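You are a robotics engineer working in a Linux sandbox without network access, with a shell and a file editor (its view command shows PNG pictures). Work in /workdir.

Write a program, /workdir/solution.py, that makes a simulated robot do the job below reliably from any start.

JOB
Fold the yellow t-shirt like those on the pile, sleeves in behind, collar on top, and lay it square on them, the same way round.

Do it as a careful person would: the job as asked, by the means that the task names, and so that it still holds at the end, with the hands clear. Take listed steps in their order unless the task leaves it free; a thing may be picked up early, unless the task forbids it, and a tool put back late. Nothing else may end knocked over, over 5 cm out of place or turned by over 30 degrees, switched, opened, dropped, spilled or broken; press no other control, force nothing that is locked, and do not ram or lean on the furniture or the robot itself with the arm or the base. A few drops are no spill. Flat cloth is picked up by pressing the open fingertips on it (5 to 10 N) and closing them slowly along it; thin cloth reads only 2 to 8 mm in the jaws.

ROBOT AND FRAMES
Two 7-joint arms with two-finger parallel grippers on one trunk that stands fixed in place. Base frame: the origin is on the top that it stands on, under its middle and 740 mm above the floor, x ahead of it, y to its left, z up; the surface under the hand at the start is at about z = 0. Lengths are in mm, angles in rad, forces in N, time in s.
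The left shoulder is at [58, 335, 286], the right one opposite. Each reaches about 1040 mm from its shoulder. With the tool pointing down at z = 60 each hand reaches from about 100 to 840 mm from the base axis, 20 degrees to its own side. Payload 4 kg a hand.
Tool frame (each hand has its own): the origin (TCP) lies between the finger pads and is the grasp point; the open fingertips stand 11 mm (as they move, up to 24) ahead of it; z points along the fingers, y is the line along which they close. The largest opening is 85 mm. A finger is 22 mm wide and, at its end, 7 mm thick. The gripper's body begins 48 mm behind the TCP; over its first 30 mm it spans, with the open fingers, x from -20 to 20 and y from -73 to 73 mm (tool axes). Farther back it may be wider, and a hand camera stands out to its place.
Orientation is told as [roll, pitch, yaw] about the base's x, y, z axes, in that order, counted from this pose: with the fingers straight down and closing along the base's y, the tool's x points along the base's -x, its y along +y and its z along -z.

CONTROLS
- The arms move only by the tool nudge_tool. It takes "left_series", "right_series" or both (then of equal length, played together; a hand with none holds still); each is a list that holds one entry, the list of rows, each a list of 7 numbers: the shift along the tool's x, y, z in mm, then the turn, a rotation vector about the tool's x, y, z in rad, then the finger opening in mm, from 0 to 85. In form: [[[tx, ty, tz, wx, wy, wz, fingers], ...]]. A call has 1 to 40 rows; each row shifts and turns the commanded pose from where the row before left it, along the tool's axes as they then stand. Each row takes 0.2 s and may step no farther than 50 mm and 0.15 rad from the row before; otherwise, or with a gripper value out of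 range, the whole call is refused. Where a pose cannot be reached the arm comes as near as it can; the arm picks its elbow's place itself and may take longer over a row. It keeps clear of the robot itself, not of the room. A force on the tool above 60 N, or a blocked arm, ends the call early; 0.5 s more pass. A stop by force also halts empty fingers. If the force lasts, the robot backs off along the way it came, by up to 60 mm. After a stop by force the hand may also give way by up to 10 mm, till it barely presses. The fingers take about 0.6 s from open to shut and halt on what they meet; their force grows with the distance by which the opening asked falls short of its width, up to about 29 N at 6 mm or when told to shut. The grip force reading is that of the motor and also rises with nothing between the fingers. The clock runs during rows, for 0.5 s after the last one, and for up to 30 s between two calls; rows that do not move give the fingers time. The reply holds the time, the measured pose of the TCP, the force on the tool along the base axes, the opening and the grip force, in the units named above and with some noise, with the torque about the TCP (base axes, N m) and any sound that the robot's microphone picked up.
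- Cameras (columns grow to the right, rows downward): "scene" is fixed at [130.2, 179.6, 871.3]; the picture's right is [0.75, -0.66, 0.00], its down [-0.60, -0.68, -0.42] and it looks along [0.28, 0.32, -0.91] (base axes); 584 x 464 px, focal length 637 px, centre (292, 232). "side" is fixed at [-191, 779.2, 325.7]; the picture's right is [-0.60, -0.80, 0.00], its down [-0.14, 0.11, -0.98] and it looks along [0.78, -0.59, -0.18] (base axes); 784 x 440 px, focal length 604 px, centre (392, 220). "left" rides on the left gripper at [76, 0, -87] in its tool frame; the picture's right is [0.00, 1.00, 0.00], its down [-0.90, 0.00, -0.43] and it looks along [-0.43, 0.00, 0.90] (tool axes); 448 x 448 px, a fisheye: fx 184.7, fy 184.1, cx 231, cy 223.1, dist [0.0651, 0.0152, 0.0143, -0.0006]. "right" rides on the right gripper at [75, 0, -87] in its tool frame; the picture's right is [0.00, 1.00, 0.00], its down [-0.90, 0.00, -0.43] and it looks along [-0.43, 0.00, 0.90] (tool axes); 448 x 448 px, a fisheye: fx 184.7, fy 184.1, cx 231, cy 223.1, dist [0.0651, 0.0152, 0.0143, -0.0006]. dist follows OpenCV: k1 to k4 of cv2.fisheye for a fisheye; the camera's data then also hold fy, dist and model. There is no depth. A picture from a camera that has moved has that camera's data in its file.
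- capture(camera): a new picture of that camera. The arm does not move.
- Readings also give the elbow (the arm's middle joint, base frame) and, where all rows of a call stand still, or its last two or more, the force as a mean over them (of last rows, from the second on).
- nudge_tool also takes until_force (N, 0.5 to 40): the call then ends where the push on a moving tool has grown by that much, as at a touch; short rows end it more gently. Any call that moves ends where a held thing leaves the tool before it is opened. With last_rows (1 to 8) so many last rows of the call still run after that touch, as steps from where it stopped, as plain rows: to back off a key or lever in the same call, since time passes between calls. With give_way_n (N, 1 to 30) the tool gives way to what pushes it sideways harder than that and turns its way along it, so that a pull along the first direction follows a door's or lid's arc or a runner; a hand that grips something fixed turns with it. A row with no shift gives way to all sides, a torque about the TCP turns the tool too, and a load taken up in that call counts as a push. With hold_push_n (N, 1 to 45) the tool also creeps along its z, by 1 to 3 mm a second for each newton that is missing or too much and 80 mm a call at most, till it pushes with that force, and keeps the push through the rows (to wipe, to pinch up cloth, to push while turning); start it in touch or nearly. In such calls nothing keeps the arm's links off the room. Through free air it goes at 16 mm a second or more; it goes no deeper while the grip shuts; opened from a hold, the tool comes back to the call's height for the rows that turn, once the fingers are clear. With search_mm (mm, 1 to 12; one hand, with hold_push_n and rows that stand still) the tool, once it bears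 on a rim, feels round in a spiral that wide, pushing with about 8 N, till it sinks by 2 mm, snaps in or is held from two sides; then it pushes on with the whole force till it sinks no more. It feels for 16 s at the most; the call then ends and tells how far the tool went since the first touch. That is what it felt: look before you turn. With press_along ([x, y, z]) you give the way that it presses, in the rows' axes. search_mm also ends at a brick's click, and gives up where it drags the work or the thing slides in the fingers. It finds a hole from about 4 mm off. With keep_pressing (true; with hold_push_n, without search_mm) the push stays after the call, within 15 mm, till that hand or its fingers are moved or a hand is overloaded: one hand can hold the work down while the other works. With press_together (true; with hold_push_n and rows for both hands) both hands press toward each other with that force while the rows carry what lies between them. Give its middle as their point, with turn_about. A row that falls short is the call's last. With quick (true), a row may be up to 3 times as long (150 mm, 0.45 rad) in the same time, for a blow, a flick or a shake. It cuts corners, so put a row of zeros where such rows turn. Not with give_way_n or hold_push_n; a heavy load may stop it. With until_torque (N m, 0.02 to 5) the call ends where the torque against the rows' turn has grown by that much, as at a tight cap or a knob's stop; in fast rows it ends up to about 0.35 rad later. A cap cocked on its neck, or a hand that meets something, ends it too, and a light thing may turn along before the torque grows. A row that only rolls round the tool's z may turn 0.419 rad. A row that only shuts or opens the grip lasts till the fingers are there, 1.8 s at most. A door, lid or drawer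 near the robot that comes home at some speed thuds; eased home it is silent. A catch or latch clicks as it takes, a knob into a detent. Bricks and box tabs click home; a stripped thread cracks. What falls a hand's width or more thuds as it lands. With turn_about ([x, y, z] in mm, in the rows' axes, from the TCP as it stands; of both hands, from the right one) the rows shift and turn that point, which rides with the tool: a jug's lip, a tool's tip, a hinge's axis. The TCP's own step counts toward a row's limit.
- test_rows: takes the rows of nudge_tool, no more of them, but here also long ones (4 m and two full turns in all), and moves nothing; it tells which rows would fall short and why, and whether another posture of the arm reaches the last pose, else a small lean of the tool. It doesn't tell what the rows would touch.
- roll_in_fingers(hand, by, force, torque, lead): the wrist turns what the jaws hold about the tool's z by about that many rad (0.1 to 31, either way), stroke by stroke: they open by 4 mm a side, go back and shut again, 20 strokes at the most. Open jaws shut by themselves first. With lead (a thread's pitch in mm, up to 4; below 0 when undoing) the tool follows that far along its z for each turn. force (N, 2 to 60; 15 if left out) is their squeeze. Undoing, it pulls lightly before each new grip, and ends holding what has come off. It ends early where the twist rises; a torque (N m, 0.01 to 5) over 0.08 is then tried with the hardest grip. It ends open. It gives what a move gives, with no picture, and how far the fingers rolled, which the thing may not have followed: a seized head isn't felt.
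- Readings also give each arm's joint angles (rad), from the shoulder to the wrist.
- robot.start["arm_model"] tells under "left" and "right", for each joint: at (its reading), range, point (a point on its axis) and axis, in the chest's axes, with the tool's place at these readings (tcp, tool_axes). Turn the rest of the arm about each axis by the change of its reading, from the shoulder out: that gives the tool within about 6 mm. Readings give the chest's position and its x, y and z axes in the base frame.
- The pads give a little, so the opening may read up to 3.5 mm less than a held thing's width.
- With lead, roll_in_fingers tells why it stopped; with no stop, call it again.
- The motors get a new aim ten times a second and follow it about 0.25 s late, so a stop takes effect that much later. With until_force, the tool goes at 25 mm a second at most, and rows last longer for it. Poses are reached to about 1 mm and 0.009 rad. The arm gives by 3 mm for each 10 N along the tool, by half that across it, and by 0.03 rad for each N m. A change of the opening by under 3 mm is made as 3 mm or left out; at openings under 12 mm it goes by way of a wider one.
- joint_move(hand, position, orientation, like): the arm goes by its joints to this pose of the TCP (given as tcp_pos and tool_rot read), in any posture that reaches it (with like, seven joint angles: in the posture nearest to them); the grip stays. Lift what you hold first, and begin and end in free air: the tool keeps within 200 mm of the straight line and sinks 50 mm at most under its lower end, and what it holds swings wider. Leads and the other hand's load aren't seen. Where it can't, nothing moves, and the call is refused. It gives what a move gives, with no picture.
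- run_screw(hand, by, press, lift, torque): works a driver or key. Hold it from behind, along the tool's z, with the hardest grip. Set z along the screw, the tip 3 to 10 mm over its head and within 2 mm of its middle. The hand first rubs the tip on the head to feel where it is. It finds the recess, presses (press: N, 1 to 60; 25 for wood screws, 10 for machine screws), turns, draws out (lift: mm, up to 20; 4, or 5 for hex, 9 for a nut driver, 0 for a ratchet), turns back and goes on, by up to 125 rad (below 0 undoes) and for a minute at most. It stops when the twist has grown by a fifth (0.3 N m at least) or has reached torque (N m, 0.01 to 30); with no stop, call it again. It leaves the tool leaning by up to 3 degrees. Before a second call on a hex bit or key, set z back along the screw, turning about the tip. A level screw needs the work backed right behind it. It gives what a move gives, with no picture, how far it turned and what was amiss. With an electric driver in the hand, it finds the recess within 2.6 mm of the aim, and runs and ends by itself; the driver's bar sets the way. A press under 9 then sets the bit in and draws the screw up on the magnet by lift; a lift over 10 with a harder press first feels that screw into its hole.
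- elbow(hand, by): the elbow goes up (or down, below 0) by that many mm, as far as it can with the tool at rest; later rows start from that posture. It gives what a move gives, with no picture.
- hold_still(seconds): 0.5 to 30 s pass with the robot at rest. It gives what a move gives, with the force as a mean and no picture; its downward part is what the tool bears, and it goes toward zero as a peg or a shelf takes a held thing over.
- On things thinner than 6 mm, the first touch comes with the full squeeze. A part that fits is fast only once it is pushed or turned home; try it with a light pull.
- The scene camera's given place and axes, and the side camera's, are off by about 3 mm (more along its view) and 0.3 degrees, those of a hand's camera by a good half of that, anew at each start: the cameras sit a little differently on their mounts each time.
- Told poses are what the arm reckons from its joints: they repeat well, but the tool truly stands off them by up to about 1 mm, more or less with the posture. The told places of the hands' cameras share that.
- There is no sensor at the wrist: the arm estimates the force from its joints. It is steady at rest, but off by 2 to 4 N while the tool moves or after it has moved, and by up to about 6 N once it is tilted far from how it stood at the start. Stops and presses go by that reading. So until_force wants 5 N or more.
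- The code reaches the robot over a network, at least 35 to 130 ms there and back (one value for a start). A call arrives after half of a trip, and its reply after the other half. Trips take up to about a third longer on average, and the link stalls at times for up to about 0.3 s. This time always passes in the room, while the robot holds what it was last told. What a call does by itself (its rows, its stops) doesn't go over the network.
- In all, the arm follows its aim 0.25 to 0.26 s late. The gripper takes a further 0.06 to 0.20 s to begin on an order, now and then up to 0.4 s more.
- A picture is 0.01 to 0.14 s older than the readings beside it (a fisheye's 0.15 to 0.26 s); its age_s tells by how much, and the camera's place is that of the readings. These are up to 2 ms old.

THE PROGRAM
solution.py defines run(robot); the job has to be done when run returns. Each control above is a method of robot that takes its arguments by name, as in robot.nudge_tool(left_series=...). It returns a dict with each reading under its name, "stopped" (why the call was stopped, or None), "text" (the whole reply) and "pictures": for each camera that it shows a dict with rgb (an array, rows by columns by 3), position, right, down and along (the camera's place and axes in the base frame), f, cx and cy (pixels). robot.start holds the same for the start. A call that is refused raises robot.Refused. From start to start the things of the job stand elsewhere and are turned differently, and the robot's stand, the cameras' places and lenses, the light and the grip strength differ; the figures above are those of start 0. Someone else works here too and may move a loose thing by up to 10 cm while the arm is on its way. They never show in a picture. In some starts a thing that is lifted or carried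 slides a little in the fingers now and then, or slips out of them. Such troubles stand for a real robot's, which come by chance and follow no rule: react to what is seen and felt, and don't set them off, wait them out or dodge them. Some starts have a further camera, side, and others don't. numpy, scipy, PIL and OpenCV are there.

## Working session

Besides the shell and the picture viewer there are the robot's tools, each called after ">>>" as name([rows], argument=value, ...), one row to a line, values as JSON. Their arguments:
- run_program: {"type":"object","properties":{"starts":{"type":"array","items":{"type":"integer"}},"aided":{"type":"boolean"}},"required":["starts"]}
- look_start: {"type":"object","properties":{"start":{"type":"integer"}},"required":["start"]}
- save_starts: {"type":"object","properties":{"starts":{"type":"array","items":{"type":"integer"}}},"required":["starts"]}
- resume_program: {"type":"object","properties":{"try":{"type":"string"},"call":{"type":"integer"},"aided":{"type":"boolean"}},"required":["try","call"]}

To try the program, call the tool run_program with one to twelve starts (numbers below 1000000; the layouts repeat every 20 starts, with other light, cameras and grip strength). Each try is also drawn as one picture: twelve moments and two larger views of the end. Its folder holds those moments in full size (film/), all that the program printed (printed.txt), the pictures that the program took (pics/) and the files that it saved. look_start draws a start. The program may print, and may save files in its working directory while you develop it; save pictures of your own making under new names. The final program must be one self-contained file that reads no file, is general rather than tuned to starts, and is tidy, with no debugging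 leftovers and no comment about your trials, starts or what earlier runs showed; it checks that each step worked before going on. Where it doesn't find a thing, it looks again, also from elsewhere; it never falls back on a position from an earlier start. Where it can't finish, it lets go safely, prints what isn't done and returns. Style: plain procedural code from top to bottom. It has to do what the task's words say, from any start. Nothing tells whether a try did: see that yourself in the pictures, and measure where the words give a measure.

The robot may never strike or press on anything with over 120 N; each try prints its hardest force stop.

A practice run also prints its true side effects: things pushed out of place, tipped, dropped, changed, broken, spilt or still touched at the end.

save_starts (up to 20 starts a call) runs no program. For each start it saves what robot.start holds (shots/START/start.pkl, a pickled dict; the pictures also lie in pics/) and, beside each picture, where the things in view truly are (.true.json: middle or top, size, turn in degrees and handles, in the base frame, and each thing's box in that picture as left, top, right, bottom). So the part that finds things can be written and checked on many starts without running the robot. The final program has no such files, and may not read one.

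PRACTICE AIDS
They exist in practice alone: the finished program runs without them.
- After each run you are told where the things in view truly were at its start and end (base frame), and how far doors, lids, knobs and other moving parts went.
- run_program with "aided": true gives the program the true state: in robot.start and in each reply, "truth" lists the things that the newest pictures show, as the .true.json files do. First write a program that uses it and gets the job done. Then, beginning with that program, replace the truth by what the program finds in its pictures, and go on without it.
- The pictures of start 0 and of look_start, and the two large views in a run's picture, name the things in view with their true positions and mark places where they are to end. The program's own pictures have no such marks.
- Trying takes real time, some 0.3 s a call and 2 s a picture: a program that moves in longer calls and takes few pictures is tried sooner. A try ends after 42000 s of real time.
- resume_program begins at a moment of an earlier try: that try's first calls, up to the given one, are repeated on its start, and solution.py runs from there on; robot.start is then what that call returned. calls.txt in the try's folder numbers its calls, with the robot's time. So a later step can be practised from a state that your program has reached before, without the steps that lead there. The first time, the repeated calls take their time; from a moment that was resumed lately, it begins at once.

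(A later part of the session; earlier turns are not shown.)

```bash
cd /workdir; cat dev/steps.py; cat dev/wrap.py; cat dev/mont.py; nproc; free -g
```

```text
# ---------------------------------------------------------------- looking

UPRIGHT = np.zeros(3)
CLOTH_TOP = 4.0
PILE_TOP = 40.0


def picture_from(robot, camera):
    return robot.capture(camera=camera)["pictures"][camera]


def lookout(hand, place, height=400.0):
    """A hand pose with its camera over this place."""
    out = unit(flat(place - state[hand]["shoulder"]))
    best = None
    for swing, back in itertools.product((0.0, 0.8, -0.8, 1.6, -1.6), (0.0, 0.15, 0.3, -0.15)):
        yaw, lean = heading(out) + swing, -back * out
        axes = tool_axes(yaw, lean)
        tip = flat(place) + height * UP - 0.5 * height * back * out - axes @ (CAMERA_OUT, 0, -87 - TIP)
        merit = min(reach_margin(hand, tip, lean), 25) - 10 * abs(back) - 2 * abs(swing)
        if best is None or merit > best[0]:
            best = (merit, (tip, yaw, lean, 85.0))
    return best[1]


def rest_pose(hand):
    """Up and out of the other hand's way."""
    shoulder = state[hand]["shoulder"]
    out = state["rest"][hand]
    return flat(shoulder) + 380 * out + 300 * UP, heading(out), UPRIGHT, 85.0


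def shirt_points(robot, hand, place, height=CLOTH_TOP):
    rgb, places = top_view(picture_from(robot, hand), place, height, 340)
    return places[largest_patch(yellow_cells(rgb))]


def look_at_shirt(robot, place, height=CLOTH_TOP):
    near, far = state["near"], state["far"]
    move(robot, {near: [lookout(near, place)], far: [rest_pose(far)]})
    robot.hold_still(seconds=0.5)
    return shirt_points(robot, near, place, height)


def look_at_pile(robot, place):
    far = state["far"]
    move(robot, {far: [lookout(far, place, 330)]})
    rgb, places = top_view(picture_from(robot, far), place, PILE_TOP - 5, 220, 1.0)
    return measure_pile(places[largest_patch(blue_cells(rgb))])


# ---------------------------------------------------------------- planning

def room_margin(places, pile):
    """How far cloth at these places stays from the pile, the robot's feet and the table's edges."""
    offset = places - pile["middle"]
    gap = np.hypot(np.maximum(np.abs(offset @ pile["right"]) - pile["width"] / 2, 0),
                   np.maximum(np.abs(offset @ pile["up"]) - pile["length"] / 2, 0)) - 25
    feet = [np.linalg.norm((places - foot)[..., :2], axis=-1) - 60
            for foot in (np.zeros(3), state["left"]["shoulder"], state["right"]["shoulder"])]
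    across = places @ state["across"]
    return np.minimum.reduce([gap, *feet, across - state["table"][0], state["table"][1] - across])


def crease_points(shirt, width):
    """The two pinch points on the fold line that is nearer the robot, by hand, and the way to the body."""
    side = np.sign(-shirt["middle"] @ shirt["right"])
    shoulder = shirt["y"][np.abs(np.abs(shirt["x"]) - width / 2) < 4].max()
    line = shirt["middle"] + side * width / 2 * shirt["right"]
    ends = [line + (shoulder - 18) * shirt["up"], line + (shirt["hem"] + 13) * shirt["up"]]
    ends.sort(key=lambda p: p @ state["across"])
    return {state["near"]: ends[0], state["far"]: ends[1]}, -side * shirt["right"]


def plan_slide(shirt, pile, width):
    """The shortest shift that puts both pinch points in reach; None if they are already."""
    ends, _ = crease_points(shirt, width)
    ticks = np.arange(-320, 321, 8.0)
    shifts = np.array([(x, y, 0) for x in ticks for y in ticks])
    reach = np.minimum.reduce([reach_margin(hand, ends[hand] + shifts + z * UP) for hand in HANDS for z in (0, 50)])
    if reach[len(shifts) // 2] > 5:
        return None
    corners = [(x * shirt["half"], shirt["hem"]) for x in (-1, 1)] + [(x * shirt["span"], 70) for x in (-1, 1)]
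    room = np.minimum.reduce([room_margin(shirt["middle"] + x * shirt["right"] + y * shirt["up"] + shifts, pile)
                              for x, y in corners])
    merit = np.minimum(np.minimum(reach, room + 20), 18) - 0.02 * np.linalg.norm(shifts, axis=1)
    return shifts[np.argmax(merit)]


def plan_spread(shirt, pile, width):
    """Where the first fold line is to lie (its middle) and the way that the hands go to lay the shirt there."""
    near, far = state["near"], state["far"]
    ends, inward = crease_points(shirt, width)
    middle = (ends[near] + ends[far]) / 2
    gap = np.linalg.norm(ends[near] - ends[far]) / 2
    neck_way = np.sign((ends[near] - ends[far]) @ shirt["up"])
    origin = (shirt["middle"] - middle) @ shirt["up"]
    spots = np.array([a * state["along"] + b * state["across"]
                      for a in np.arange(350, 720, 10.0) for b in np.arange(50, 330, 10.0)])
    best = None
    for slant in np.radians(np.arange(-10, 46, 5)):
        line = np.cos(slant) * state["along"] - np.sin(slant) * state["across"]
        way = np.sin(slant) * state["along"] + np.cos(slant) * state["across"]

        def at(depth, y):
            return spots - depth * way + neck_way * (origin + y) * line

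        hang = width / 2 + shirt["span"]
        hem_hand, sleeve_hand = (far, near) if neck_way > 0 else (near, far)
        reach = []
        for hand, along in ((near, gap), (far, -gap)):
            reach += [reach_margin(hand, spots + along * line + 14 * UP, 0.5 * way),
                      reach_margin(hand, spots + along * line + 20 * way + 60 * UP, 0.5 * way),
                      reach_margin(hand, spots + along * line - hang * way + (hang + 10) * UP)]
        for z in (0, 60):
            reach += [reach_margin(hem_hand, at(width / 2 + shirt["half"] - 15, shirt["hem"] + 18) + z * UP),
                      reach_margin(sleeve_hand, at(hang - 15, 75) + z * UP),
                      reach_margin(sleeve_hand, at(60, 75) + z * UP, 0.5 * way),
                      reach_margin(near, at(width / 2, shirt["hem"]) + z * UP),
                      reach_margin(near, at(width / 2, shirt["neck"]) + z * UP)]
        rim = [(d, y) for d in np.linspace(-10, width / 2 + shirt["half"], 6) for y in (shirt["hem"], shirt["neck"])]
        room = [room_margin(at(d, y), pile) for d, y in rim + [(hang, 80), (hang - 40, 10)]]
        wall = state["table"][1] + 110 - np.maximum(*[wrist_of(far, spots + s * gap * line, 0.5 * way) @ state["across"]
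                                                      for s in (-1, 1)]) - 70
        merit = np.minimum.reduce([*reach, *room, wall])
        if best is None or merit.max() > best[0]:
            best = (merit.max(), spots[np.argmax(merit)], way, line, np.degrees(slant))
    print('spread', best[0], best[1] @ state['along'], best[1] @ state['across'], best[4])
    return best[1:4]


# ---------------------------------------------------------------- handling cloth

def pinch(robot, grips, push=7.0):
    """grips: for each hand (place, yaw, opening, shift); the hand shifts so while its fingers shut."""
    move(robot, {hand: [(place + 50 * UP, yaw, UPRIGHT, opening), (place + 5 * UP, yaw, UPRIGHT, opening)]
                 for hand, (place, yaw, opening, _) in grips.items()})
    series = {}
    for hand, (_, yaw, opening, shift) in grips.items():
        step = tool_axes(yaw).T @ shift / 8
        rows = [[0, 0, 0, 0, 0, 0, opening]] * 3
        rows += [[*step, 0, 0, 0, opening * (1 - k / 8)] for k in range(1, 9)] + [[0, 0, 0, 0, 0, 0, 0]] * 2
        series[hand + "_series"] = [[[float(n) for n in row] for row in rows]]
    keep(robot.nudge_tool(**series, hold_push_n=push))


def let_go(robot, hands, opening=24.0):
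    paths = {}
    for hand in hands:
        tip, yaw, lean = pose(hand)
        back = -tool_axes(yaw, lean)[:, 2]
        paths[hand] = [(tip + 0.5 * back, yaw, lean, opening), (tip + back, yaw, lean, opening),
                       (tip + 2 * back, yaw, lean, opening), (tip + 25 * back, yaw, lean, opening),
                       (tip + 40 * back + 25 * UP, yaw, lean * 0.7, opening),
                       (tip + 40 * back + 70 * UP - 80 * lean, yaw, UPRIGHT, opening)]
    move(robot, paths, step=30)


def slide(robot, shirt, shift):
    near = state["near"]
    way = unit(shift)
    place = shirt["middle"] + 85 * way
    yaw = heading(way)
    if abs(twist_of(near, place + shift / 2, yaw, UPRIGHT)) > np.pi / 2:
        yaw += np.pi
    move(robot, {near: [(place + 80 * UP, yaw, UPRIGHT, 85), (place - 6 * UP, yaw, UPRIGHT, 85)]})
    step = tool_axes(yaw).T @ shift
    count = int(np.ceil(np.linalg.norm(shift) / 12))
    rows = [[0, 0, 0, 0, 0, 0, 85]] * 3 + [[*map(float, step / count), 0, 0, 0, 85]] * count
    keep(robot.nudge_tool(**{near + "_series": [rows]}, hold_push_n=5))
    move(robot, {near: [(pose(near)[0] + 80 * UP, yaw, UPRIGHT, 85)]})


def turn_over(robot, shirt, pile, width):
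    near, far = state["near"], state["far"]
    ends, inward = crease_points(shirt, width)
    spot, way, line = plan_spread(shirt, pile, width)
    old_line = unit(ends[near] - ends[far])
    gap = np.linalg.norm(ends[near] - ends[far]) / 2
    yaw = heading(old_line)
    move(robot, {near: [(ends[near] + 150 * UP, yaw, UPRIGHT, 36)]})
    move(robot, {far: [(ends[far] + 120 * UP - 60 * inward, yaw, UPRIGHT, 36)]})
    pinch(robot, {hand: (ends[hand], yaw, 36, 1.0 * old_line * (1 if hand == near else -1)) for hand in HANDS})
    middle = (ends[near] + ends[far]) / 2
    turn = wrap(heading(line) - yaw)
    hang = width / 2 + shirt["span"] - 15
    hover = spot - (hang + 25) * way

    def both(keys):
        return {hand: [(mid + sign * gap * toward(yaw + f * turn) + z * UP, yaw + f * turn, lean * way, 0)
                       for mid, z, f, lean in keys] for hand, sign in ((near, 1), (far, -1))}

    def between(f):
        return middle + (hover - middle) * f

    move(robot, both([(middle - 10 * inward, 50, 0, 0), (middle - 50 * inward, 150, 0.05, 0)]), step=28)
    dbg(robot, 'lifted')
    middle = middle - 50 * inward
    move(robot, both([(between(0.2), 230, 0.2, 0), (between(0.5), hang + 15, 0.5, 0), (between(0.75), hang + 25, 0.75, 0),
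                      (hover, hang + 25, 1, 0), (hover, hang + 25, 1, 0), (hover, hang + 25, 1, 0)]), step=28)
    dbg(robot, 'hang')
    move(robot, both([(hover + 25 * way, hang, 1, 0), (spot - 130 * way, 140, 1, 0.15), (spot - 40 * way, 45, 1, 0.45),
                      (spot, 14, 1, 0.5)]), step=25)
    dbg(robot, 'laid')
    let_go(robot, HANDS)
    return spot, way, line * np.sign(old_line @ shirt["up"])


def straight_edge(points, along, out, low, high):
    """Fits the patch's edge toward out, between two marks along it: a place on it and its direction."""
    u, v = points @ along, points @ out
    marks = np.arange(low, high, 6.0)
    rim = np.array([(m, v[np.abs(u - m) < 3].max()) for m in marks if np.any(np.abs(u - m) < 3)])
    slopes = (rim[len(rim) // 2:, 1][:len(rim) // 2] - rim[:len(rim) // 2, 1]) / (rim[len(rim) // 2, 0] - rim[0, 0])
    slope = np.median(slopes)
    return np.median(rim[:, 1] - slope * rim[:, 0]) * out, unit(along + slope * out)


def fold_side(robot, points, way, up, width):
    near, far = state["near"], state["far"]
    y = points @ up
    edge, up = straight_edge(points, up, way, y.min() + 20, y.max() - 60)
    way = unit(way - (way @ up) * up)
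    depth, y = (edge - points) @ way, (points - edge) @ up
    hem = np.percentile(y[depth > 150], 0.2)
    side = np.percentile(depth[(y > hem + 5) & (y < hem + 35)], 99.5)
    cuff = depth > depth.max() - 20
    print('second side', side, depth.max(), y[cuff].mean() - hem, y.max() - hem)
    line = up * np.sign(up @ state["along"])
    hem_hand, sleeve_hand = (far, near) if up @ line > 0 else (near, far)
    bite, opening = 22.0, 32.0
    holds = {hem_hand: (side - bite, hem + 18), sleeve_hand: (depth.max() - bite - 4, y[cuff].mean())}
    yaw = heading(line)
    spots = {hand: edge - (d + opening / 2) * way + at * up for hand, (d, at) in holds.items()}
    move(robot, {near: [(spots[near] + 150 * UP, yaw, UPRIGHT, opening)]})
    move(robot, {far: [(spots[far] + 120 * UP, yaw, UPRIGHT, opening)]})
    pinch(robot, {hand: (spots[hand], yaw, opening, (opening / 2 - 2) * way) for hand in HANDS})
    dbg(robot, 'pinched')
    paths = {}
    for hand, (d, at) in holds.items():
        radius = d - width + 4
        paths[hand] = [(edge - (width - 4 + radius * np.cos(a)) * way + at * up
                        + (0.85 * radius * np.sin(a) + 22 * min(1, a / 2)) * UP, yaw, 0.5 * way * a / np.pi, 0)
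                       for a in np.linspace(0, np.pi, 13)[1:]]
    move(robot, paths, step=30)
    dbg(robot, 'folded')
    let_go(robot, HANDS)
    return edge - width / 2 * way + (hem + 170) * up, up


def measure_strip(points, up):
    right = np.cross(up, UP)
    y = points @ up
    margin = 0.12 * (y.max() - y.min())
    sides = [straight_edge(points, up, s * right, y.min() + margin, y.max() - 1.5 * margin) for s in (-1, 1)]
    up = unit(sides[0][1] + sides[1][1])
    right = np.cross(up, UP)
    middle = points.mean(0)
    offsets = [(place + ((middle - place) @ along) * along - middle) @ right for place, along in sides]
    middle = middle + np.mean(offsets) * right
    x, y = (points - middle) @ right, (points - middle) @ up
    low, high = np.percentile(y[np.abs(x) < 15], (0.2, 99.8))
    return dict(middle=middle, up=up, right=right, width=offsets[1] - offsets[0], low=low, high=high,
                top=y.max(), bottom=y.min(), wide=x.max() - x.min())


def fold_hem(robot, strip):
    near = state["near"]
    up, middle = strip["up"], strip["middle"]
    bite, opening = 24.0, 34.0
    start, end = strip["low"] + bite, strip["high"] - bite - 5
    yaw = min((heading(up) + s * np.pi / 2 for s in (-1, 1)), key=lambda a: abs(twist_of(near, middle, a, UPRIGHT)))
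    spot = middle + (start - opening / 2) * up
    move(robot, {near: [(spot + 120 * UP, yaw, UPRIGHT, opening)]})
    pinch(robot, {near: (spot, yaw, opening, (opening / 2 - 2) * up)})
    dbg(robot, 'hem pinched')
    radius = (end - start) / 2
    keys = [(middle + (start + radius * (1 - np.cos(a))) * up + (0.75 * radius * np.sin(a) + 30 * min(1, a / 2)) * UP,
             yaw, 0.45 * up * a / np.pi, 0) for a in np.linspace(0, np.pi, 17)[1:]]
    move(robot, {near: keys[:8]}, step=30)
    dbg(robot, 'hem up')
    move(robot, {near: keys[8:]}, step=30)
    dbg(robot, 'hem over')
    let_go(robot, [near])
    return middle + (strip["high"] - 85) * up


def carry(robot, bundle, pile):
    up = bundle["up"]
    bite, opening = 34.0, 50.0
    spot = bundle["middle"] + (bundle["high"] - bite + opening / 2) * up
    goal = pile["middle"] + (pile["length"] / 2 - bite) * pile["up"]
    hand = max(HANDS, key=lambda h: min(reach_margin(h, spot + 60 * UP), reach_margin(h, goal + 50 * UP)))
    other = state["near"] if hand == state["far"] else state["far"]
    print('carry with', hand)
    yaw = min((heading(up) + s * np.pi / 2 for s in (-1, 1)), key=lambda a: abs(twist_of(hand, spot, a, UPRIGHT)))
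    turn = wrap(heading(-pile["up"]) - heading(up))
    move(robot, {other: [rest_pose(other)]})
    move(robot, {hand: [(spot + 120 * UP, yaw, UPRIGHT, opening)]})
    pinch(robot, {hand: (spot, yaw, opening, -(opening / 2 - 3) * up)}, push=8)
    dbg(robot, 'bundle pinched')
    hang = bundle["high"] - bundle["low"] - bite
    tip = flat(pose(hand)[0])
    move(robot, {hand: [(tip - 10 * up + 50 * UP, yaw, UPRIGHT, 0), (tip - 70 * up + 130 * UP, yaw, UPRIGHT, 0),
                        (tip - 110 * up + (hang + 70) * UP, yaw, UPRIGHT, 0)]}, step=25)
    dbg(robot, 'bundle hangs')
    hover = goal - hang * pile["up"]
    move(robot, {hand: [(hover + (hang + PILE_TOP + 30) * UP, yaw + turn, UPRIGHT, 0)]}, step=25)
    dbg(robot, 'over pile')
    keys = [(hover + hang * np.sin(a) * pile["up"] + (PILE_TOP + hang * np.cos(a) * 0.85 + 20) * UP, yaw + turn, UPRIGHT, 0)
            for a in np.linspace(0.15, np.pi / 2, 9)]
    move(robot, {hand: keys}, step=25)
    dbg(robot, 'on pile')
    let_go(robot, [hand], 50)


def run(robot):
    keep(robot.start)
    read_arms(robot.start)
    pictures = [robot.start["pictures"][name] for name in ("scene", "left", "right")]
    place, pile_place = locate(pictures, yellow_cells, CLOTH_TOP), locate(pictures, blue_cells, PILE_TOP)
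    sign = np.sign(place[1])
    state["near"], state["far"] = HANDS if sign > 0 else HANDS[::-1]
    state["along"], state["across"] = unit((1, sign, 0)), unit((1, -sign, 0))
    state["table"] = (-237, 322)
    state["rest"] = {state["near"]: state["along"], state["far"]: state["along"]}
    pile = look_at_pile(robot, pile_place)
    print('pile', pile)
    width = pile["width"] + 6
    for _ in range(3):
        shirt = measure_shirt(look_at_shirt(robot, place))
        print('shirt', {k: v for k, v in shirt.items() if k not in 'xy'})
        shift = plan_slide(shirt, pile, width)
        print('shift', shift)
        if shift is None:
            break
        slide(robot, shirt, shift)
        place = shirt["middle"] + shift
    spot, way, up = turn_over(robot, shirt, pile, width)
    points = look_at_shirt(robot, spot - 120 * way)
    dbg(robot, 'LOOK1')
    place, up = fold_side(robot, points, way, up, width)
    strip = measure_strip(look_at_shirt(robot, place, 10), up)
    dbg(robot, 'LOOK2')
    print('strip', strip)
    place = fold_hem(robot, strip)
    bundle = measure_strip(look_at_shirt(robot, place, 18), strip["up"])
    dbg(robot, 'LOOK3')
    print('bundle', bundle)
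    carry(robot, bundle, pile)
    move(robot, {state["near"]: [rest_pose(state["near"])]})
    move(robot, {state["far"]: [lookout(state["far"], pile["middle"], 330)]})
    dbg(robot, 'END')


import time as _time, sys as _sys
_T = [_time.time()]
_keep = keep
def keep(reply):
    _keep(reply)
    r = reply
    f = _sys._getframe(1); names = []
    while f and len(names) < 3 and f.f_code.co_name != '<module>':
        names.append(f.f_code.co_name); f = f.f_back
    out = f"[{r['time_s']:.1f}] {'<'.join(names)} real {_time.time()-_T[0]:.0f}"
    for h in HANDS:
        p, y, l = pose(h)
        out += f" | {h[0]} {np.round(p).astype(int).tolist()} y{y:.2f} l{np.linalg.norm(l):.2f} Fz{r[h+'_ft_force'][2]} w{r[h+'_grip_width']} g{r[h+'_grip_force']} q7={r[h+'_joint angles'][6]:.1f}"
    for l in r['text'].split('\n'):
        if not l.startswith(('left_', 'right_', 'chest', 'time_s')) and 'joints allow' not in l: out += '\n    !! ' + l
    print(out)
    return reply

def dbg(robot, tag):
    n = []
    for c in ('side', 'left', 'right'):
        try:
            r = robot.capture(camera=c)
        except robot.Refused:
            pass
    print('#', tag, [{k: v for k, v in t.items() if k in ('top_z', 'own_corners', 'neck', 'centre')} for t in r.get('truth', []) if 'yellow' in t['name']])
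import sys, glob, cv2, numpy as np, os
# usage: mont.py run out cams from to [width]
run,out,cams=sys.argv[1:4]; lo=int(sys.argv[4]) if len(sys.argv)>4 else 1; hi=int(sys.argv[5]) if len(sys.argv)>5 else 9999
H=int(sys.argv[6]) if len(sys.argv)>6 else 400
d=glob.glob(f'/workdir/runs/{run}*')[0]
fs=[f for f in sorted(glob.glob(d+'/pics/*.png')) if lo<=int(os.path.basename(f).split('_')[0])<=hi and os.path.basename(f)[:-4].split('_')[1] in cams.split(',')]
rows=[[]];w=0
for f in fs:
    im=cv2.imread(f); im=cv2.resize(im,(int(im.shape[1]*H/im.shape[0]),H),interpolation=cv2.INTER_AREA)
    cv2.putText(im,os.path.basename(f)[:-4],(5,20),0,0.6,(0,0,255),2)
    if w+im.shape[1]>2000: rows.append([]); w=0
    rows[-1].append(im); w+=im.shape[1]
rows=[np.hstack(r) for r in rows]; W=max(r.shape[1] for r in rows)
cv2.imwrite('/workdir/pics/'+out,np.vstack([np.pad(r,((0,0),(0,W-r.shape[1]),(0,0))) for r in rows]))
print(len(fs))
2
               total        used        free      shared  buff/cache   available
Mem:               3           0           3           0           0           3
Swap:              0           0           0
```

```bash
cd /workdir; cat dev/base.py dev/steps.py dev/wrap.py > solution.py; python3 -c "import solution"
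```

```text
(no output)
```

>>> run_program(starts=[0,1,3,6], aided=true)

```text
start 0: the program ran to its end; ended at 128 s after 98 calls; force stops 0; side effects: none; picture: runs/005_start0/film.png
truly, at the start (base frame, mm): yellow t-shirt middle [484.0, 409.0, 2.0], its own corners (two of the hem, then the upper outer ends) [[426.0, 627.0, 2.0], [258.0, 417.0, 4.0], [422.0, 191.0, 3.0], [683.0, 517.0, 3.0]], the middle of its top edge [610.0, 308.0, 2.0], 100% lying open; folded blue t-shirt middle [147.0, 190.0, 30.0], turned -140.0 degrees; folded green t-shirt middle [152.0, 183.0, 10.0], turned -143.0 degrees
truly, at the end (base frame, mm): yellow t-shirt middle [285.0, 256.0, 16.0], its own corners (two of the hem, then the upper outer ends) [[154.0, 279.0, 42.0], [223.0, 333.0, 8.0], [305.0, 175.0, 7.0], [349.0, 255.0, 16.0]], the middle of its top edge [400.0, 184.0, 2.0], 42% lying open; folded blue t-shirt middle [147.0, 190.0, 30.0], turned -140.0 degrees; folded green t-shirt middle [152.0, 183.0, 10.0], turned -143.0 degrees
 g0.0 q7=0.2 | r [412, 211, 8] y-0.46 l0.01 Fz8.0 w2.4 g24.7 q7=-1.2
# bundle pinched [{'centre': [435.0, 269.0, 14.0], 'top_z': 62.0, 'own_corners': [[429.0, 247.0, 16.0], [428.0, 214.0, 15.0], [367.0, 268.0, 8.0], [456.0, 242.0, 15.0]], 'neck': [393.0, 178.0, 2.0]}]
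[115.5] move<carry<run real 914 | l [329, 598, 298] y0.79 l0.00 Fz0.2 w85.2 g0.1 q7=0.2 | r [443, 274, 128] y-0.46 l0.01 Fz-1.9 w2.4 g24.5 q7=-1.5
    !! right hand out of reach, approached as far as the arm can: row 7 (row 7: joint 4 at its end (1 is at the shoulder); short by 19.0 mm and 0.0 rad)
# bundle hangs [{'centre': [437.0, 281.0, 25.0], 'top_z': 137.0, 'own_corners': [[455.0, 290.0, 86.0], [451.0, 260.0, 93.0], [366.0, 268.0, 8.0], [457.0, 243.0, 16.0]], 'neck': [393.0, 177.0, 2.0]}]
[120.8] move<carry<run real 948 | l [329, 598, 298] y0.79 l0.00 Fz0.2 w85.2 g0.1 q7=0.2 | r [189, 277, 200] y2.46 l0.00 Fz-1.2 w2.4 g24.6 q7=1.1
    !! right hand out of reach, approached as far as the arm can: row 22 (row 22: the arm would meet the other arm; short by 3.0 mm and 0.035 rad)
# over pile [{'centre': [290.0, 250.0, 42.0], 'top_z': 208.0, 'own_corners': [[198.0, 295.0, 108.0], [198.0, 311.0, 68.0], [305.0, 175.0, 8.0], [350.0, 253.0, 19.0]], 'neck': [400.0, 184.0, 2.0]}]
[122.0] move<carry<run real 962 | l [329, 598, 298] y0.79 l0.00 Fz0.1 w85.2 g0.0 q7=0.2 | r [189, 277, 200] y2.47 l0.00 Fz-1.4 w2.4 g23.9 q7=1.1
    !! right hand out of reach, approached as far as the arm can: row 1 (row 1: the arm would meet the other arm; short by 9.0 mm and 0.122 rad)
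# on pile [{'centre': [290.0, 250.0, 42.0], 'top_z': 208.0, 'own_corners': [[198.0, 295.0, 107.0], [197.0, 312.0, 68.0], [305.0, 175.0, 8.0], [350.0, 253.0, 19.0]], 'neck': [400.0, 184.0, 2.0]}]
[124.8] move<let_go<carry real 989 | l [329, 598, 298] y0.79 l0.00 Fz0.2 w85.2 g0.0 q7=0.2 | r [190, 277, 264] y2.47 l0.00 Fz-1.8 w50.0 g0.2 q7=1.1
    !! right hand out of reach, approached as far as the arm can: row 7 (row 7: the arm would meet the other arm; short by 23.0 mm and 0.0 rad)
[125.6] move<run real 989 | l [328, 599, 300] y0.79 l0.00 Fz0.3 w85.2 g0.1 q7=0.2 | r [190, 277, 264] y2.47 l0.00 Fz-1.8 w50.0 g0.0 q7=1.1
[127.8] move<run real 991 | l [328, 599, 300] y0.79 l0.00 Fz0.3 w85.2 g0.2 q7=0.2 | r [132, 116, 220] y1.40 l0.00 Fz-0.8 w84.8 g0.1 q7=0.1
# END [{'centre': [285.0, 256.0, 16.0], 'top_z': 76.0, 'own_corners': [[154.0, 279.0, 42.0], [223.0, 333.0, 8.0], [305.0, 175.0, 7.0], [349.0, 255.0, 16.0]], 'neck': [400.0, 184.0, 2.0]}]

start 1: the program ran to its end; ended at 139 s after 98 calls; force stops 0; side effects: hen tee is still touched; picture: runs/005_start1/film.png
truly, at the start (base frame, mm): yellow t-shirt middle [390.0, 419.0, 2.0], its own corners (two of the hem, then the upper outer ends) [[319.0, 634.0, 2.0], [164.0, 414.0, 4.0], [342.0, 198.0, 3.0], [582.0, 540.0, 3.0]], the middle of its top edge [522.0, 327.0, 2.0], 100% lying open; folded blue t-shirt middle [155.0, 129.0, 30.0], turned -116.0 degrees; folded green t-shirt middle [168.0, 133.0, 10.0], turned -119.0 degrees
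truly, at the end (base frame, mm): yellow t-shirt middle [149.0, 212.0, 39.0], its own corners (two of the hem, then the upper outer ends) [[142.0, 153.0, 117.0], [153.0, 151.0, 83.0], [206.0, 239.0, 6.0], [124.0, 280.0, 18.0]], the middle of its top edge [174.0, 325.0, 2.0], 29% lying open; folded blue t-shirt middle [155.0, 129.0, 30.0], turned -116.0 degrees; folded green t-shirt middle [168.0, 133.0, 10.0], turned -119.0 degrees
 [328, -62, 300] y0.79 l0.00 Fz-0.4 w85.1 g0.0 q7=0.1
[109.7] move<carry<run real 843 | l [329, 598, 301] y0.78 l0.00 Fz-1.3 w85.1 g0.1 q7=0.1 | r [384, 181, 121] y-0.45 l0.00 Fz0.0 w50.1 g0.2 q7=-1.2
[111.1] move<pinch<carry real 855 | l [329, 598, 301] y0.78 l0.00 Fz-1.4 w85.1 g0.0 q7=0.1 | r [384, 179, 5] y-0.44 l0.00 Fz1.9 w50.1 g0.3 q7=-1.1
[114.3] pinch<carry<run real 912 | l [329, 598, 301] y0.78 l0.00 Fz-1.4 w85.1 g0.1 q7=0.1 | r [393, 200, 6] y-0.44 l0.00 Fz8.6 w2.8 g25.8 q7=-1.2
# bundle pinched [{'centre': [410.0, 254.0, 14.0], 'top_z': 66.0, 'own_corners': [[348.0, 235.0, 15.0], [403.0, 194.0, 4.0], [343.0, 259.0, 6.0], [437.0, 222.0, 14.0]], 'neck': [371.0, 172.0, 2.0]}]
[117.1] move<carry<run real 933 | l [329, 598, 301] y0.78 l0.00 Fz-1.5 w85.1 g0.1 q7=0.1 | r [429, 275, 151] y-0.45 l0.01 Fz0.7 w2.5 g25.1 q7=-1.5
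    !! right hand out of reach, approached as far as the arm can: row 8 (row 8: joint 4 at its end (1 is at the shoulder); short by 11.0 mm and 0.0 rad)
# bundle hangs [{'centre': [413.0, 263.0, 38.0], 'top_z': 173.0, 'own_corners': [[380.0, 213.0, 98.0], [392.0, 237.0, 89.0], [343.0, 259.0, 6.0], [438.0, 225.0, 16.0]], 'neck': [370.0, 171.0, 2.0]}]
[125.2] move<carry<run real 1032 | l [329, 598, 300] y0.78 l0.00 Fz-1.4 w85.1 g0.0 q7=0.1 | r [77, 164, 201] y-2.01 l0.00 Fz-0.9 w2.5 g25.7 q7=2.5
# over pile [{'centre': [132.0, 226.0, 70.0], 'top_z': 223.0, 'own_corners': [[58.0, 234.0, 144.0], [91.0, 193.0, 147.0], [206.0, 239.0, 7.0], [124.0, 284.0, 19.0]], 'neck': [178.0, 326.0, 2.0]}]
[128.4] move<carry<run real 1081 | l [329, 598, 300] y0.78 l0.00 Fz-1.4 w85.1 g0.2 q7=0.1 | r [196, 109, 60] y-2.02 l0.00 Fz0.7 w2.5 g26.2 q7=2.7
# on pile [{'centre': [153.0, 211.0, 40.0], 'top_z': 125.0, 'own_corners': [[155.0, 154.0, 123.0], [161.0, 148.0, 80.0], [206.0, 239.0, 6.0], [126.0, 282.0, 21.0]], 'neck': [174.0, 325.0, 2.0]}]
[131.7] move<let_go<carry real 1128 | l [329, 598, 300] y0.78 l0.00 Fz-1.3 w85.1 g0.0 q7=0.1 | r [195, 108, 171] y-2.02 l0.01 Fz-0.8 w50.1 g0.2 q7=2.7
[133.2] move<run real 1142 | l [328, 599, 300] y0.79 l0.00 Fz-1.2 w85.1 g0.1 q7=0.1 | r [195, 108, 170] y-2.02 l0.01 Fz-0.7 w50.1 g0.0 q7=2.7
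[138.2] move<run real 1162 | l [328, 599, 300] y0.79 l0.00 Fz-1.2 w85.1 g0.0 q7=0.1 | r [137, 54, 219] y1.37 l0.00 Fz-0.7 w84.8 g0.0 q7=0.0
# END [{'centre': [149.0, 212.0, 39.0], 'top_z': 123.0, 'own_corners': [[142.0, 153.0, 117.0], [153.0, 151.0, 83.0], [206.0, 239.0, 6.0], [124.0, 280.0, 18.0]], 'neck': [174.0, 325.0, 2.0]}]

start 3: the program ran to its end; ended at 121 s after 98 calls; force stops 0; side effects: none; picture: runs/005_start3/film.png
truly, at the start (base frame, mm): yellow t-shirt middle [495.0, -416.0, 2.0], its own corners (two of the hem, then the upper outer ends) [[717.0, -375.0, 2.0], [520.0, -191.0, 4.0], [282.0, -338.0, 3.0], [588.0, -623.0, 3.0]], the middle of its top edge [385.0, -534.0, 2.0], 100% lying open; folded blue t-shirt middle [269.0, -84.0, 30.0], turned 113.0 degrees; folded green t-shirt middle [260.0, -87.0, 10.0], turned 110.0 degrees
truly, at the end (base frame, mm): yellow t-shirt middle [345.0, -119.0, 35.0], its own corners (two of the hem, then the upper outer ends) [[288.0, -57.0, 74.0], [297.0, -42.0, 68.0], [354.0, -188.0, 5.0], [403.0, -127.0, 15.0]], the middle of its top edge [431.0, -206.0, 2.0], 36% lying open; folded blue t-shirt middle [269.0, -84.0, 30.0], turned 113.0 degrees; folded green t-shirt middle [260.0, -87.0, 10.0], turned 110.0 degrees
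re': [462.0, -407.0, 12.0], 'top_z': 40.0, 'own_corners': [[471.0, -467.0, 3.0], [514.0, -466.0, 9.0], [424.0, -451.0, 5.0], [488.0, -410.0, 13.0]], 'neck': [487.0, -496.0, 2.0]}]
[105.6] move<carry<run real 909 | l [329, 62, 300] y-0.79 l0.00 Fz0.6 w85.1 g0.1 q7=0.0 | r [441, -353, 198] y0.41 l0.01 Fz-0.5 w2.9 g37.6 q7=-0.4
# bundle hangs [{'centre': [455.0, -394.0, 58.0], 'top_z': 213.0, 'own_corners': [[480.0, -412.0, 165.0], [499.0, -409.0, 160.0], [422.0, -449.0, 6.0], [488.0, -408.0, 15.0]], 'neck': [486.0, -495.0, 2.0]}]
[109.2] move<carry<run real 931 | l [329, 62, 300] y-0.79 l0.00 Fz0.5 w85.1 g0.1 q7=0.0 | r [353, -53, 204] y1.95 l0.00 Fz-1.6 w2.9 g38.1 q7=0.3
    !! right hand out of reach, approached as far as the arm can: row 13 (row 13: the arm would meet the other arm; short by 3.0 mm and 0.017 rad)
# over pile [{'centre': [373.0, -117.0, 65.0], 'top_z': 217.0, 'own_corners': [[415.0, -51.0, 143.0], [402.0, -44.0, 134.0], [353.0, -188.0, 5.0], [406.0, -131.0, 16.0]], 'neck': [428.0, -212.0, 2.0]}]
[111.9] move<carry<run real 965 | l [328, 61, 300] y-0.79 l0.00 Fz0.3 w85.1 g0.0 q7=0.0 | r [235, -100, 89] y1.97 l0.00 Fz0.6 w2.9 g37.9 q7=-0.1
    !! right hand out of reach, approached as far as the arm can: row 9 (row 9: joint 1 at its end (1 is at the shoulder); short by 10.0 mm and 0.0 rad)
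# on pile [{'centre': [345.0, -121.0, 40.0], 'top_z': 106.0, 'own_corners': [[295.0, -65.0, 94.0], [304.0, -50.0, 87.0], [354.0, -188.0, 5.0], [403.0, -127.0, 15.0]], 'neck': [431.0, -206.0, 2.0]}]
[114.8] move<let_go<carry real 1000 | l [328, 61, 300] y-0.79 l0.00 Fz0.3 w85.1 g0.1 q7=0.0 | r [235, -100, 200] y1.96 l0.00 Fz-1.5 w50.4 g0.1 q7=0.1
[118.8] move<run real 1003 | l [328, 62, 300] y-0.79 l0.00 Fz0.9 w85.1 g0.1 q7=0.0 | r [286, -360, 254] y0.52 l0.00 Fz-0.5 w85.1 g0.0 q7=-0.6
    !! the right forearm leant on something, up to 70 N
    !! hardest press of base, trunk or arm so far: 70 N
    !! stops so far: 1
    !! stopped in row 13 (right hand): the arm was blocked (forearm on something outside); the commanded pose is now the measured one
[121.1] move<run real 1005 | l [240, -16, 219] y-1.10 l0.00 Fz1.9 w85.1 g0.1 q7=0.0 | r [286, -360, 254] y0.52 l0.00 Fz-0.2 w85.1 g0.1 q7=-0.6
    !! hardest press of base, trunk or arm so far: 70 N
    !! stops so far: 1
# END [{'centre': [345.0, -119.0, 35.0], 'top_z': 97.0, 'own_corners': [[288.0, -57.0, 74.0], [297.0, -42.0, 68.0], [354.0, -188.0, 5.0], [403.0, -127.0, 15.0]], 'neck': [431.0, -206.0, 2.0]}]

start 6: the program ran to its end; ended at 112 s after 92 calls; force stops 0; side effects: none; picture: runs/005_start6/film.png
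truly, at the start (base frame, mm): yellow t-shirt middle [471.0, -297.0, 2.0], its own corners (two of the hem, then the upper outer ends) [[693.0, -252.0, 2.0], [493.0, -72.0, 4.0], [257.0, -222.0, 3.0], [567.0, -502.0, 3.0]], the middle of its top edge [363.0, -417.0, 2.0], 100% lying open; folded blue t-shirt middle [242.0, -6.0, 30.0], turned 112.0 degrees; folded green t-shirt middle [233.0, -9.0, 10.0], turned 110.0 degrees
truly, at the end (base frame, mm): yellow t-shirt middle [373.0, -104.0, 15.0], its own corners (two of the hem, then the upper outer ends) [[415.0, -140.0, 12.0], [416.0, -107.0, 15.0], [343.0, -174.0, 6.0], [413.0, -105.0, 13.0]], the middle of its top edge [430.0, -193.0, 2.0], 30% lying open; folded blue t-shirt middle [242.0, -6.0, 30.0], turned 112.0 degrees; folded green t-shirt middle [233.0, -9.0, 10.0], turned 110.0 degrees
.38 l0.01 Fz-1.6 w50.4 g0.1 q7=0.9
[90.8] move<pinch<carry real 703 | l [329, 61, 300] y-0.78 l0.00 Fz-0.7 w84.8 g0.0 q7=0.0 | r [487, -468, 6] y0.39 l0.00 Fz-1.2 w50.4 g0.0 q7=1.0
[94.0] pinch<carry<run real 767 | l [329, 61, 300] y-0.78 l0.00 Fz-0.7 w84.8 g0.1 q7=0.0 | r [481, -450, 5] y0.38 l0.01 Fz8.1 w2.8 g36.8 q7=0.9
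# bundle pinched [{'centre': [460.0, -397.0, 13.0], 'top_z': 49.0, 'own_corners': [[452.0, -480.0, 7.0], [514.0, -442.0, 8.0], [416.0, -444.0, 5.0], [498.0, -392.0, 13.0]], 'neck': [495.0, -479.0, 2.0]}]
[97.7] move<carry<run real 832 | l [329, 61, 300] y-0.78 l0.00 Fz-0.9 w84.8 g0.0 q7=0.0 | r [439, -346, 197] y0.39 l0.01 Fz-1.5 w2.8 g36.7 q7=0.5
# bundle hangs [{'centre': [454.0, -385.0, 59.0], 'top_z': 217.0, 'own_corners': [[459.0, -422.0, 173.0], [449.0, -419.0, 147.0], [415.0, -443.0, 6.0], [499.0, -393.0, 15.0]], 'neck': [495.0, -480.0, 2.0]}]
[101.0] move<carry<run real 896 | l [329, 61, 300] y-0.78 l0.00 Fz-0.6 w84.8 g0.2 q7=0.0 | r [351, -64, 200] y1.58 l0.01 Fz-2.9 w2.8 g36.8 q7=0.8
    !! right hand out of reach, approached as far as the arm can: row 13 (row 13: the arm would meet the other arm; short by 25.0 mm and 0.105 rad)
# over pile [{'centre': [372.0, -104.0, 62.0], 'top_z': 220.0, 'own_corners': [[420.0, -95.0, 159.0], [410.0, -91.0, 140.0], [344.0, -175.0, 5.0], [414.0, -108.0, 15.0]], 'neck': [431.0, -193.0, 2.0]}]
[102.0] move<carry<run real 906 | l [329, 61, 300] y-0.78 l0.00 Fz-0.8 w84.8 g0.0 q7=0.0 | r [352, -64, 200] y1.58 l0.01 Fz-3.0 w2.8 g36.8 q7=0.8
    !! right hand out of reach, approached as far as the arm can: row 1 (row 1: the arm would meet the other arm; short by 20.0 mm and 0.087 rad)
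# on pile [{'centre': [372.0, -104.0, 62.0], 'top_z': 220.0, 'own_corners': [[420.0, -93.0, 159.0], [410.0, -90.0, 139.0], [344.0, -175.0, 5.0], [414.0, -108.0, 15.0]], 'neck': [431.0, -193.0, 2.0]}]
[104.9] move<let_go<carry real 919 | l [342, 54, 335] y-0.76 l0.17 Fz50.2 w84.8 g0.2 q7=0.0 | r [344, -75, 281] y1.59 l0.13 Fz-52.9 w50.0 g0.2 q7=0.8
[110.0] move<run real 922 | l [329, 61, 300] y-0.78 l0.00 Fz-0.4 w84.8 g0.0 q7=0.0 | r [329, -585, 271] y-0.80 l0.13 Fz-2.0 w84.8 g0.0 q7=0.3
[111.5] move<run real 923 | l [209, 64, 219] y-1.06 l0.00 Fz-0.3 w84.8 g0.0 q7=-0.0 | r [329, -585, 271] y-0.80 l0.13 Fz-1.9 w84.8 g0.0 q7=0.3
# END [{'centre': [373.0, -104.0, 15.0], 'top_z': 68.0, 'own_corners': [[415.0, -140.0, 12.0], [416.0, -107.0, 15.0], [343.0, -174.0, 6.0], [413.0, -105.0, 13.0]], 'neck': [430.0, -193.0, 2.0]}]
```

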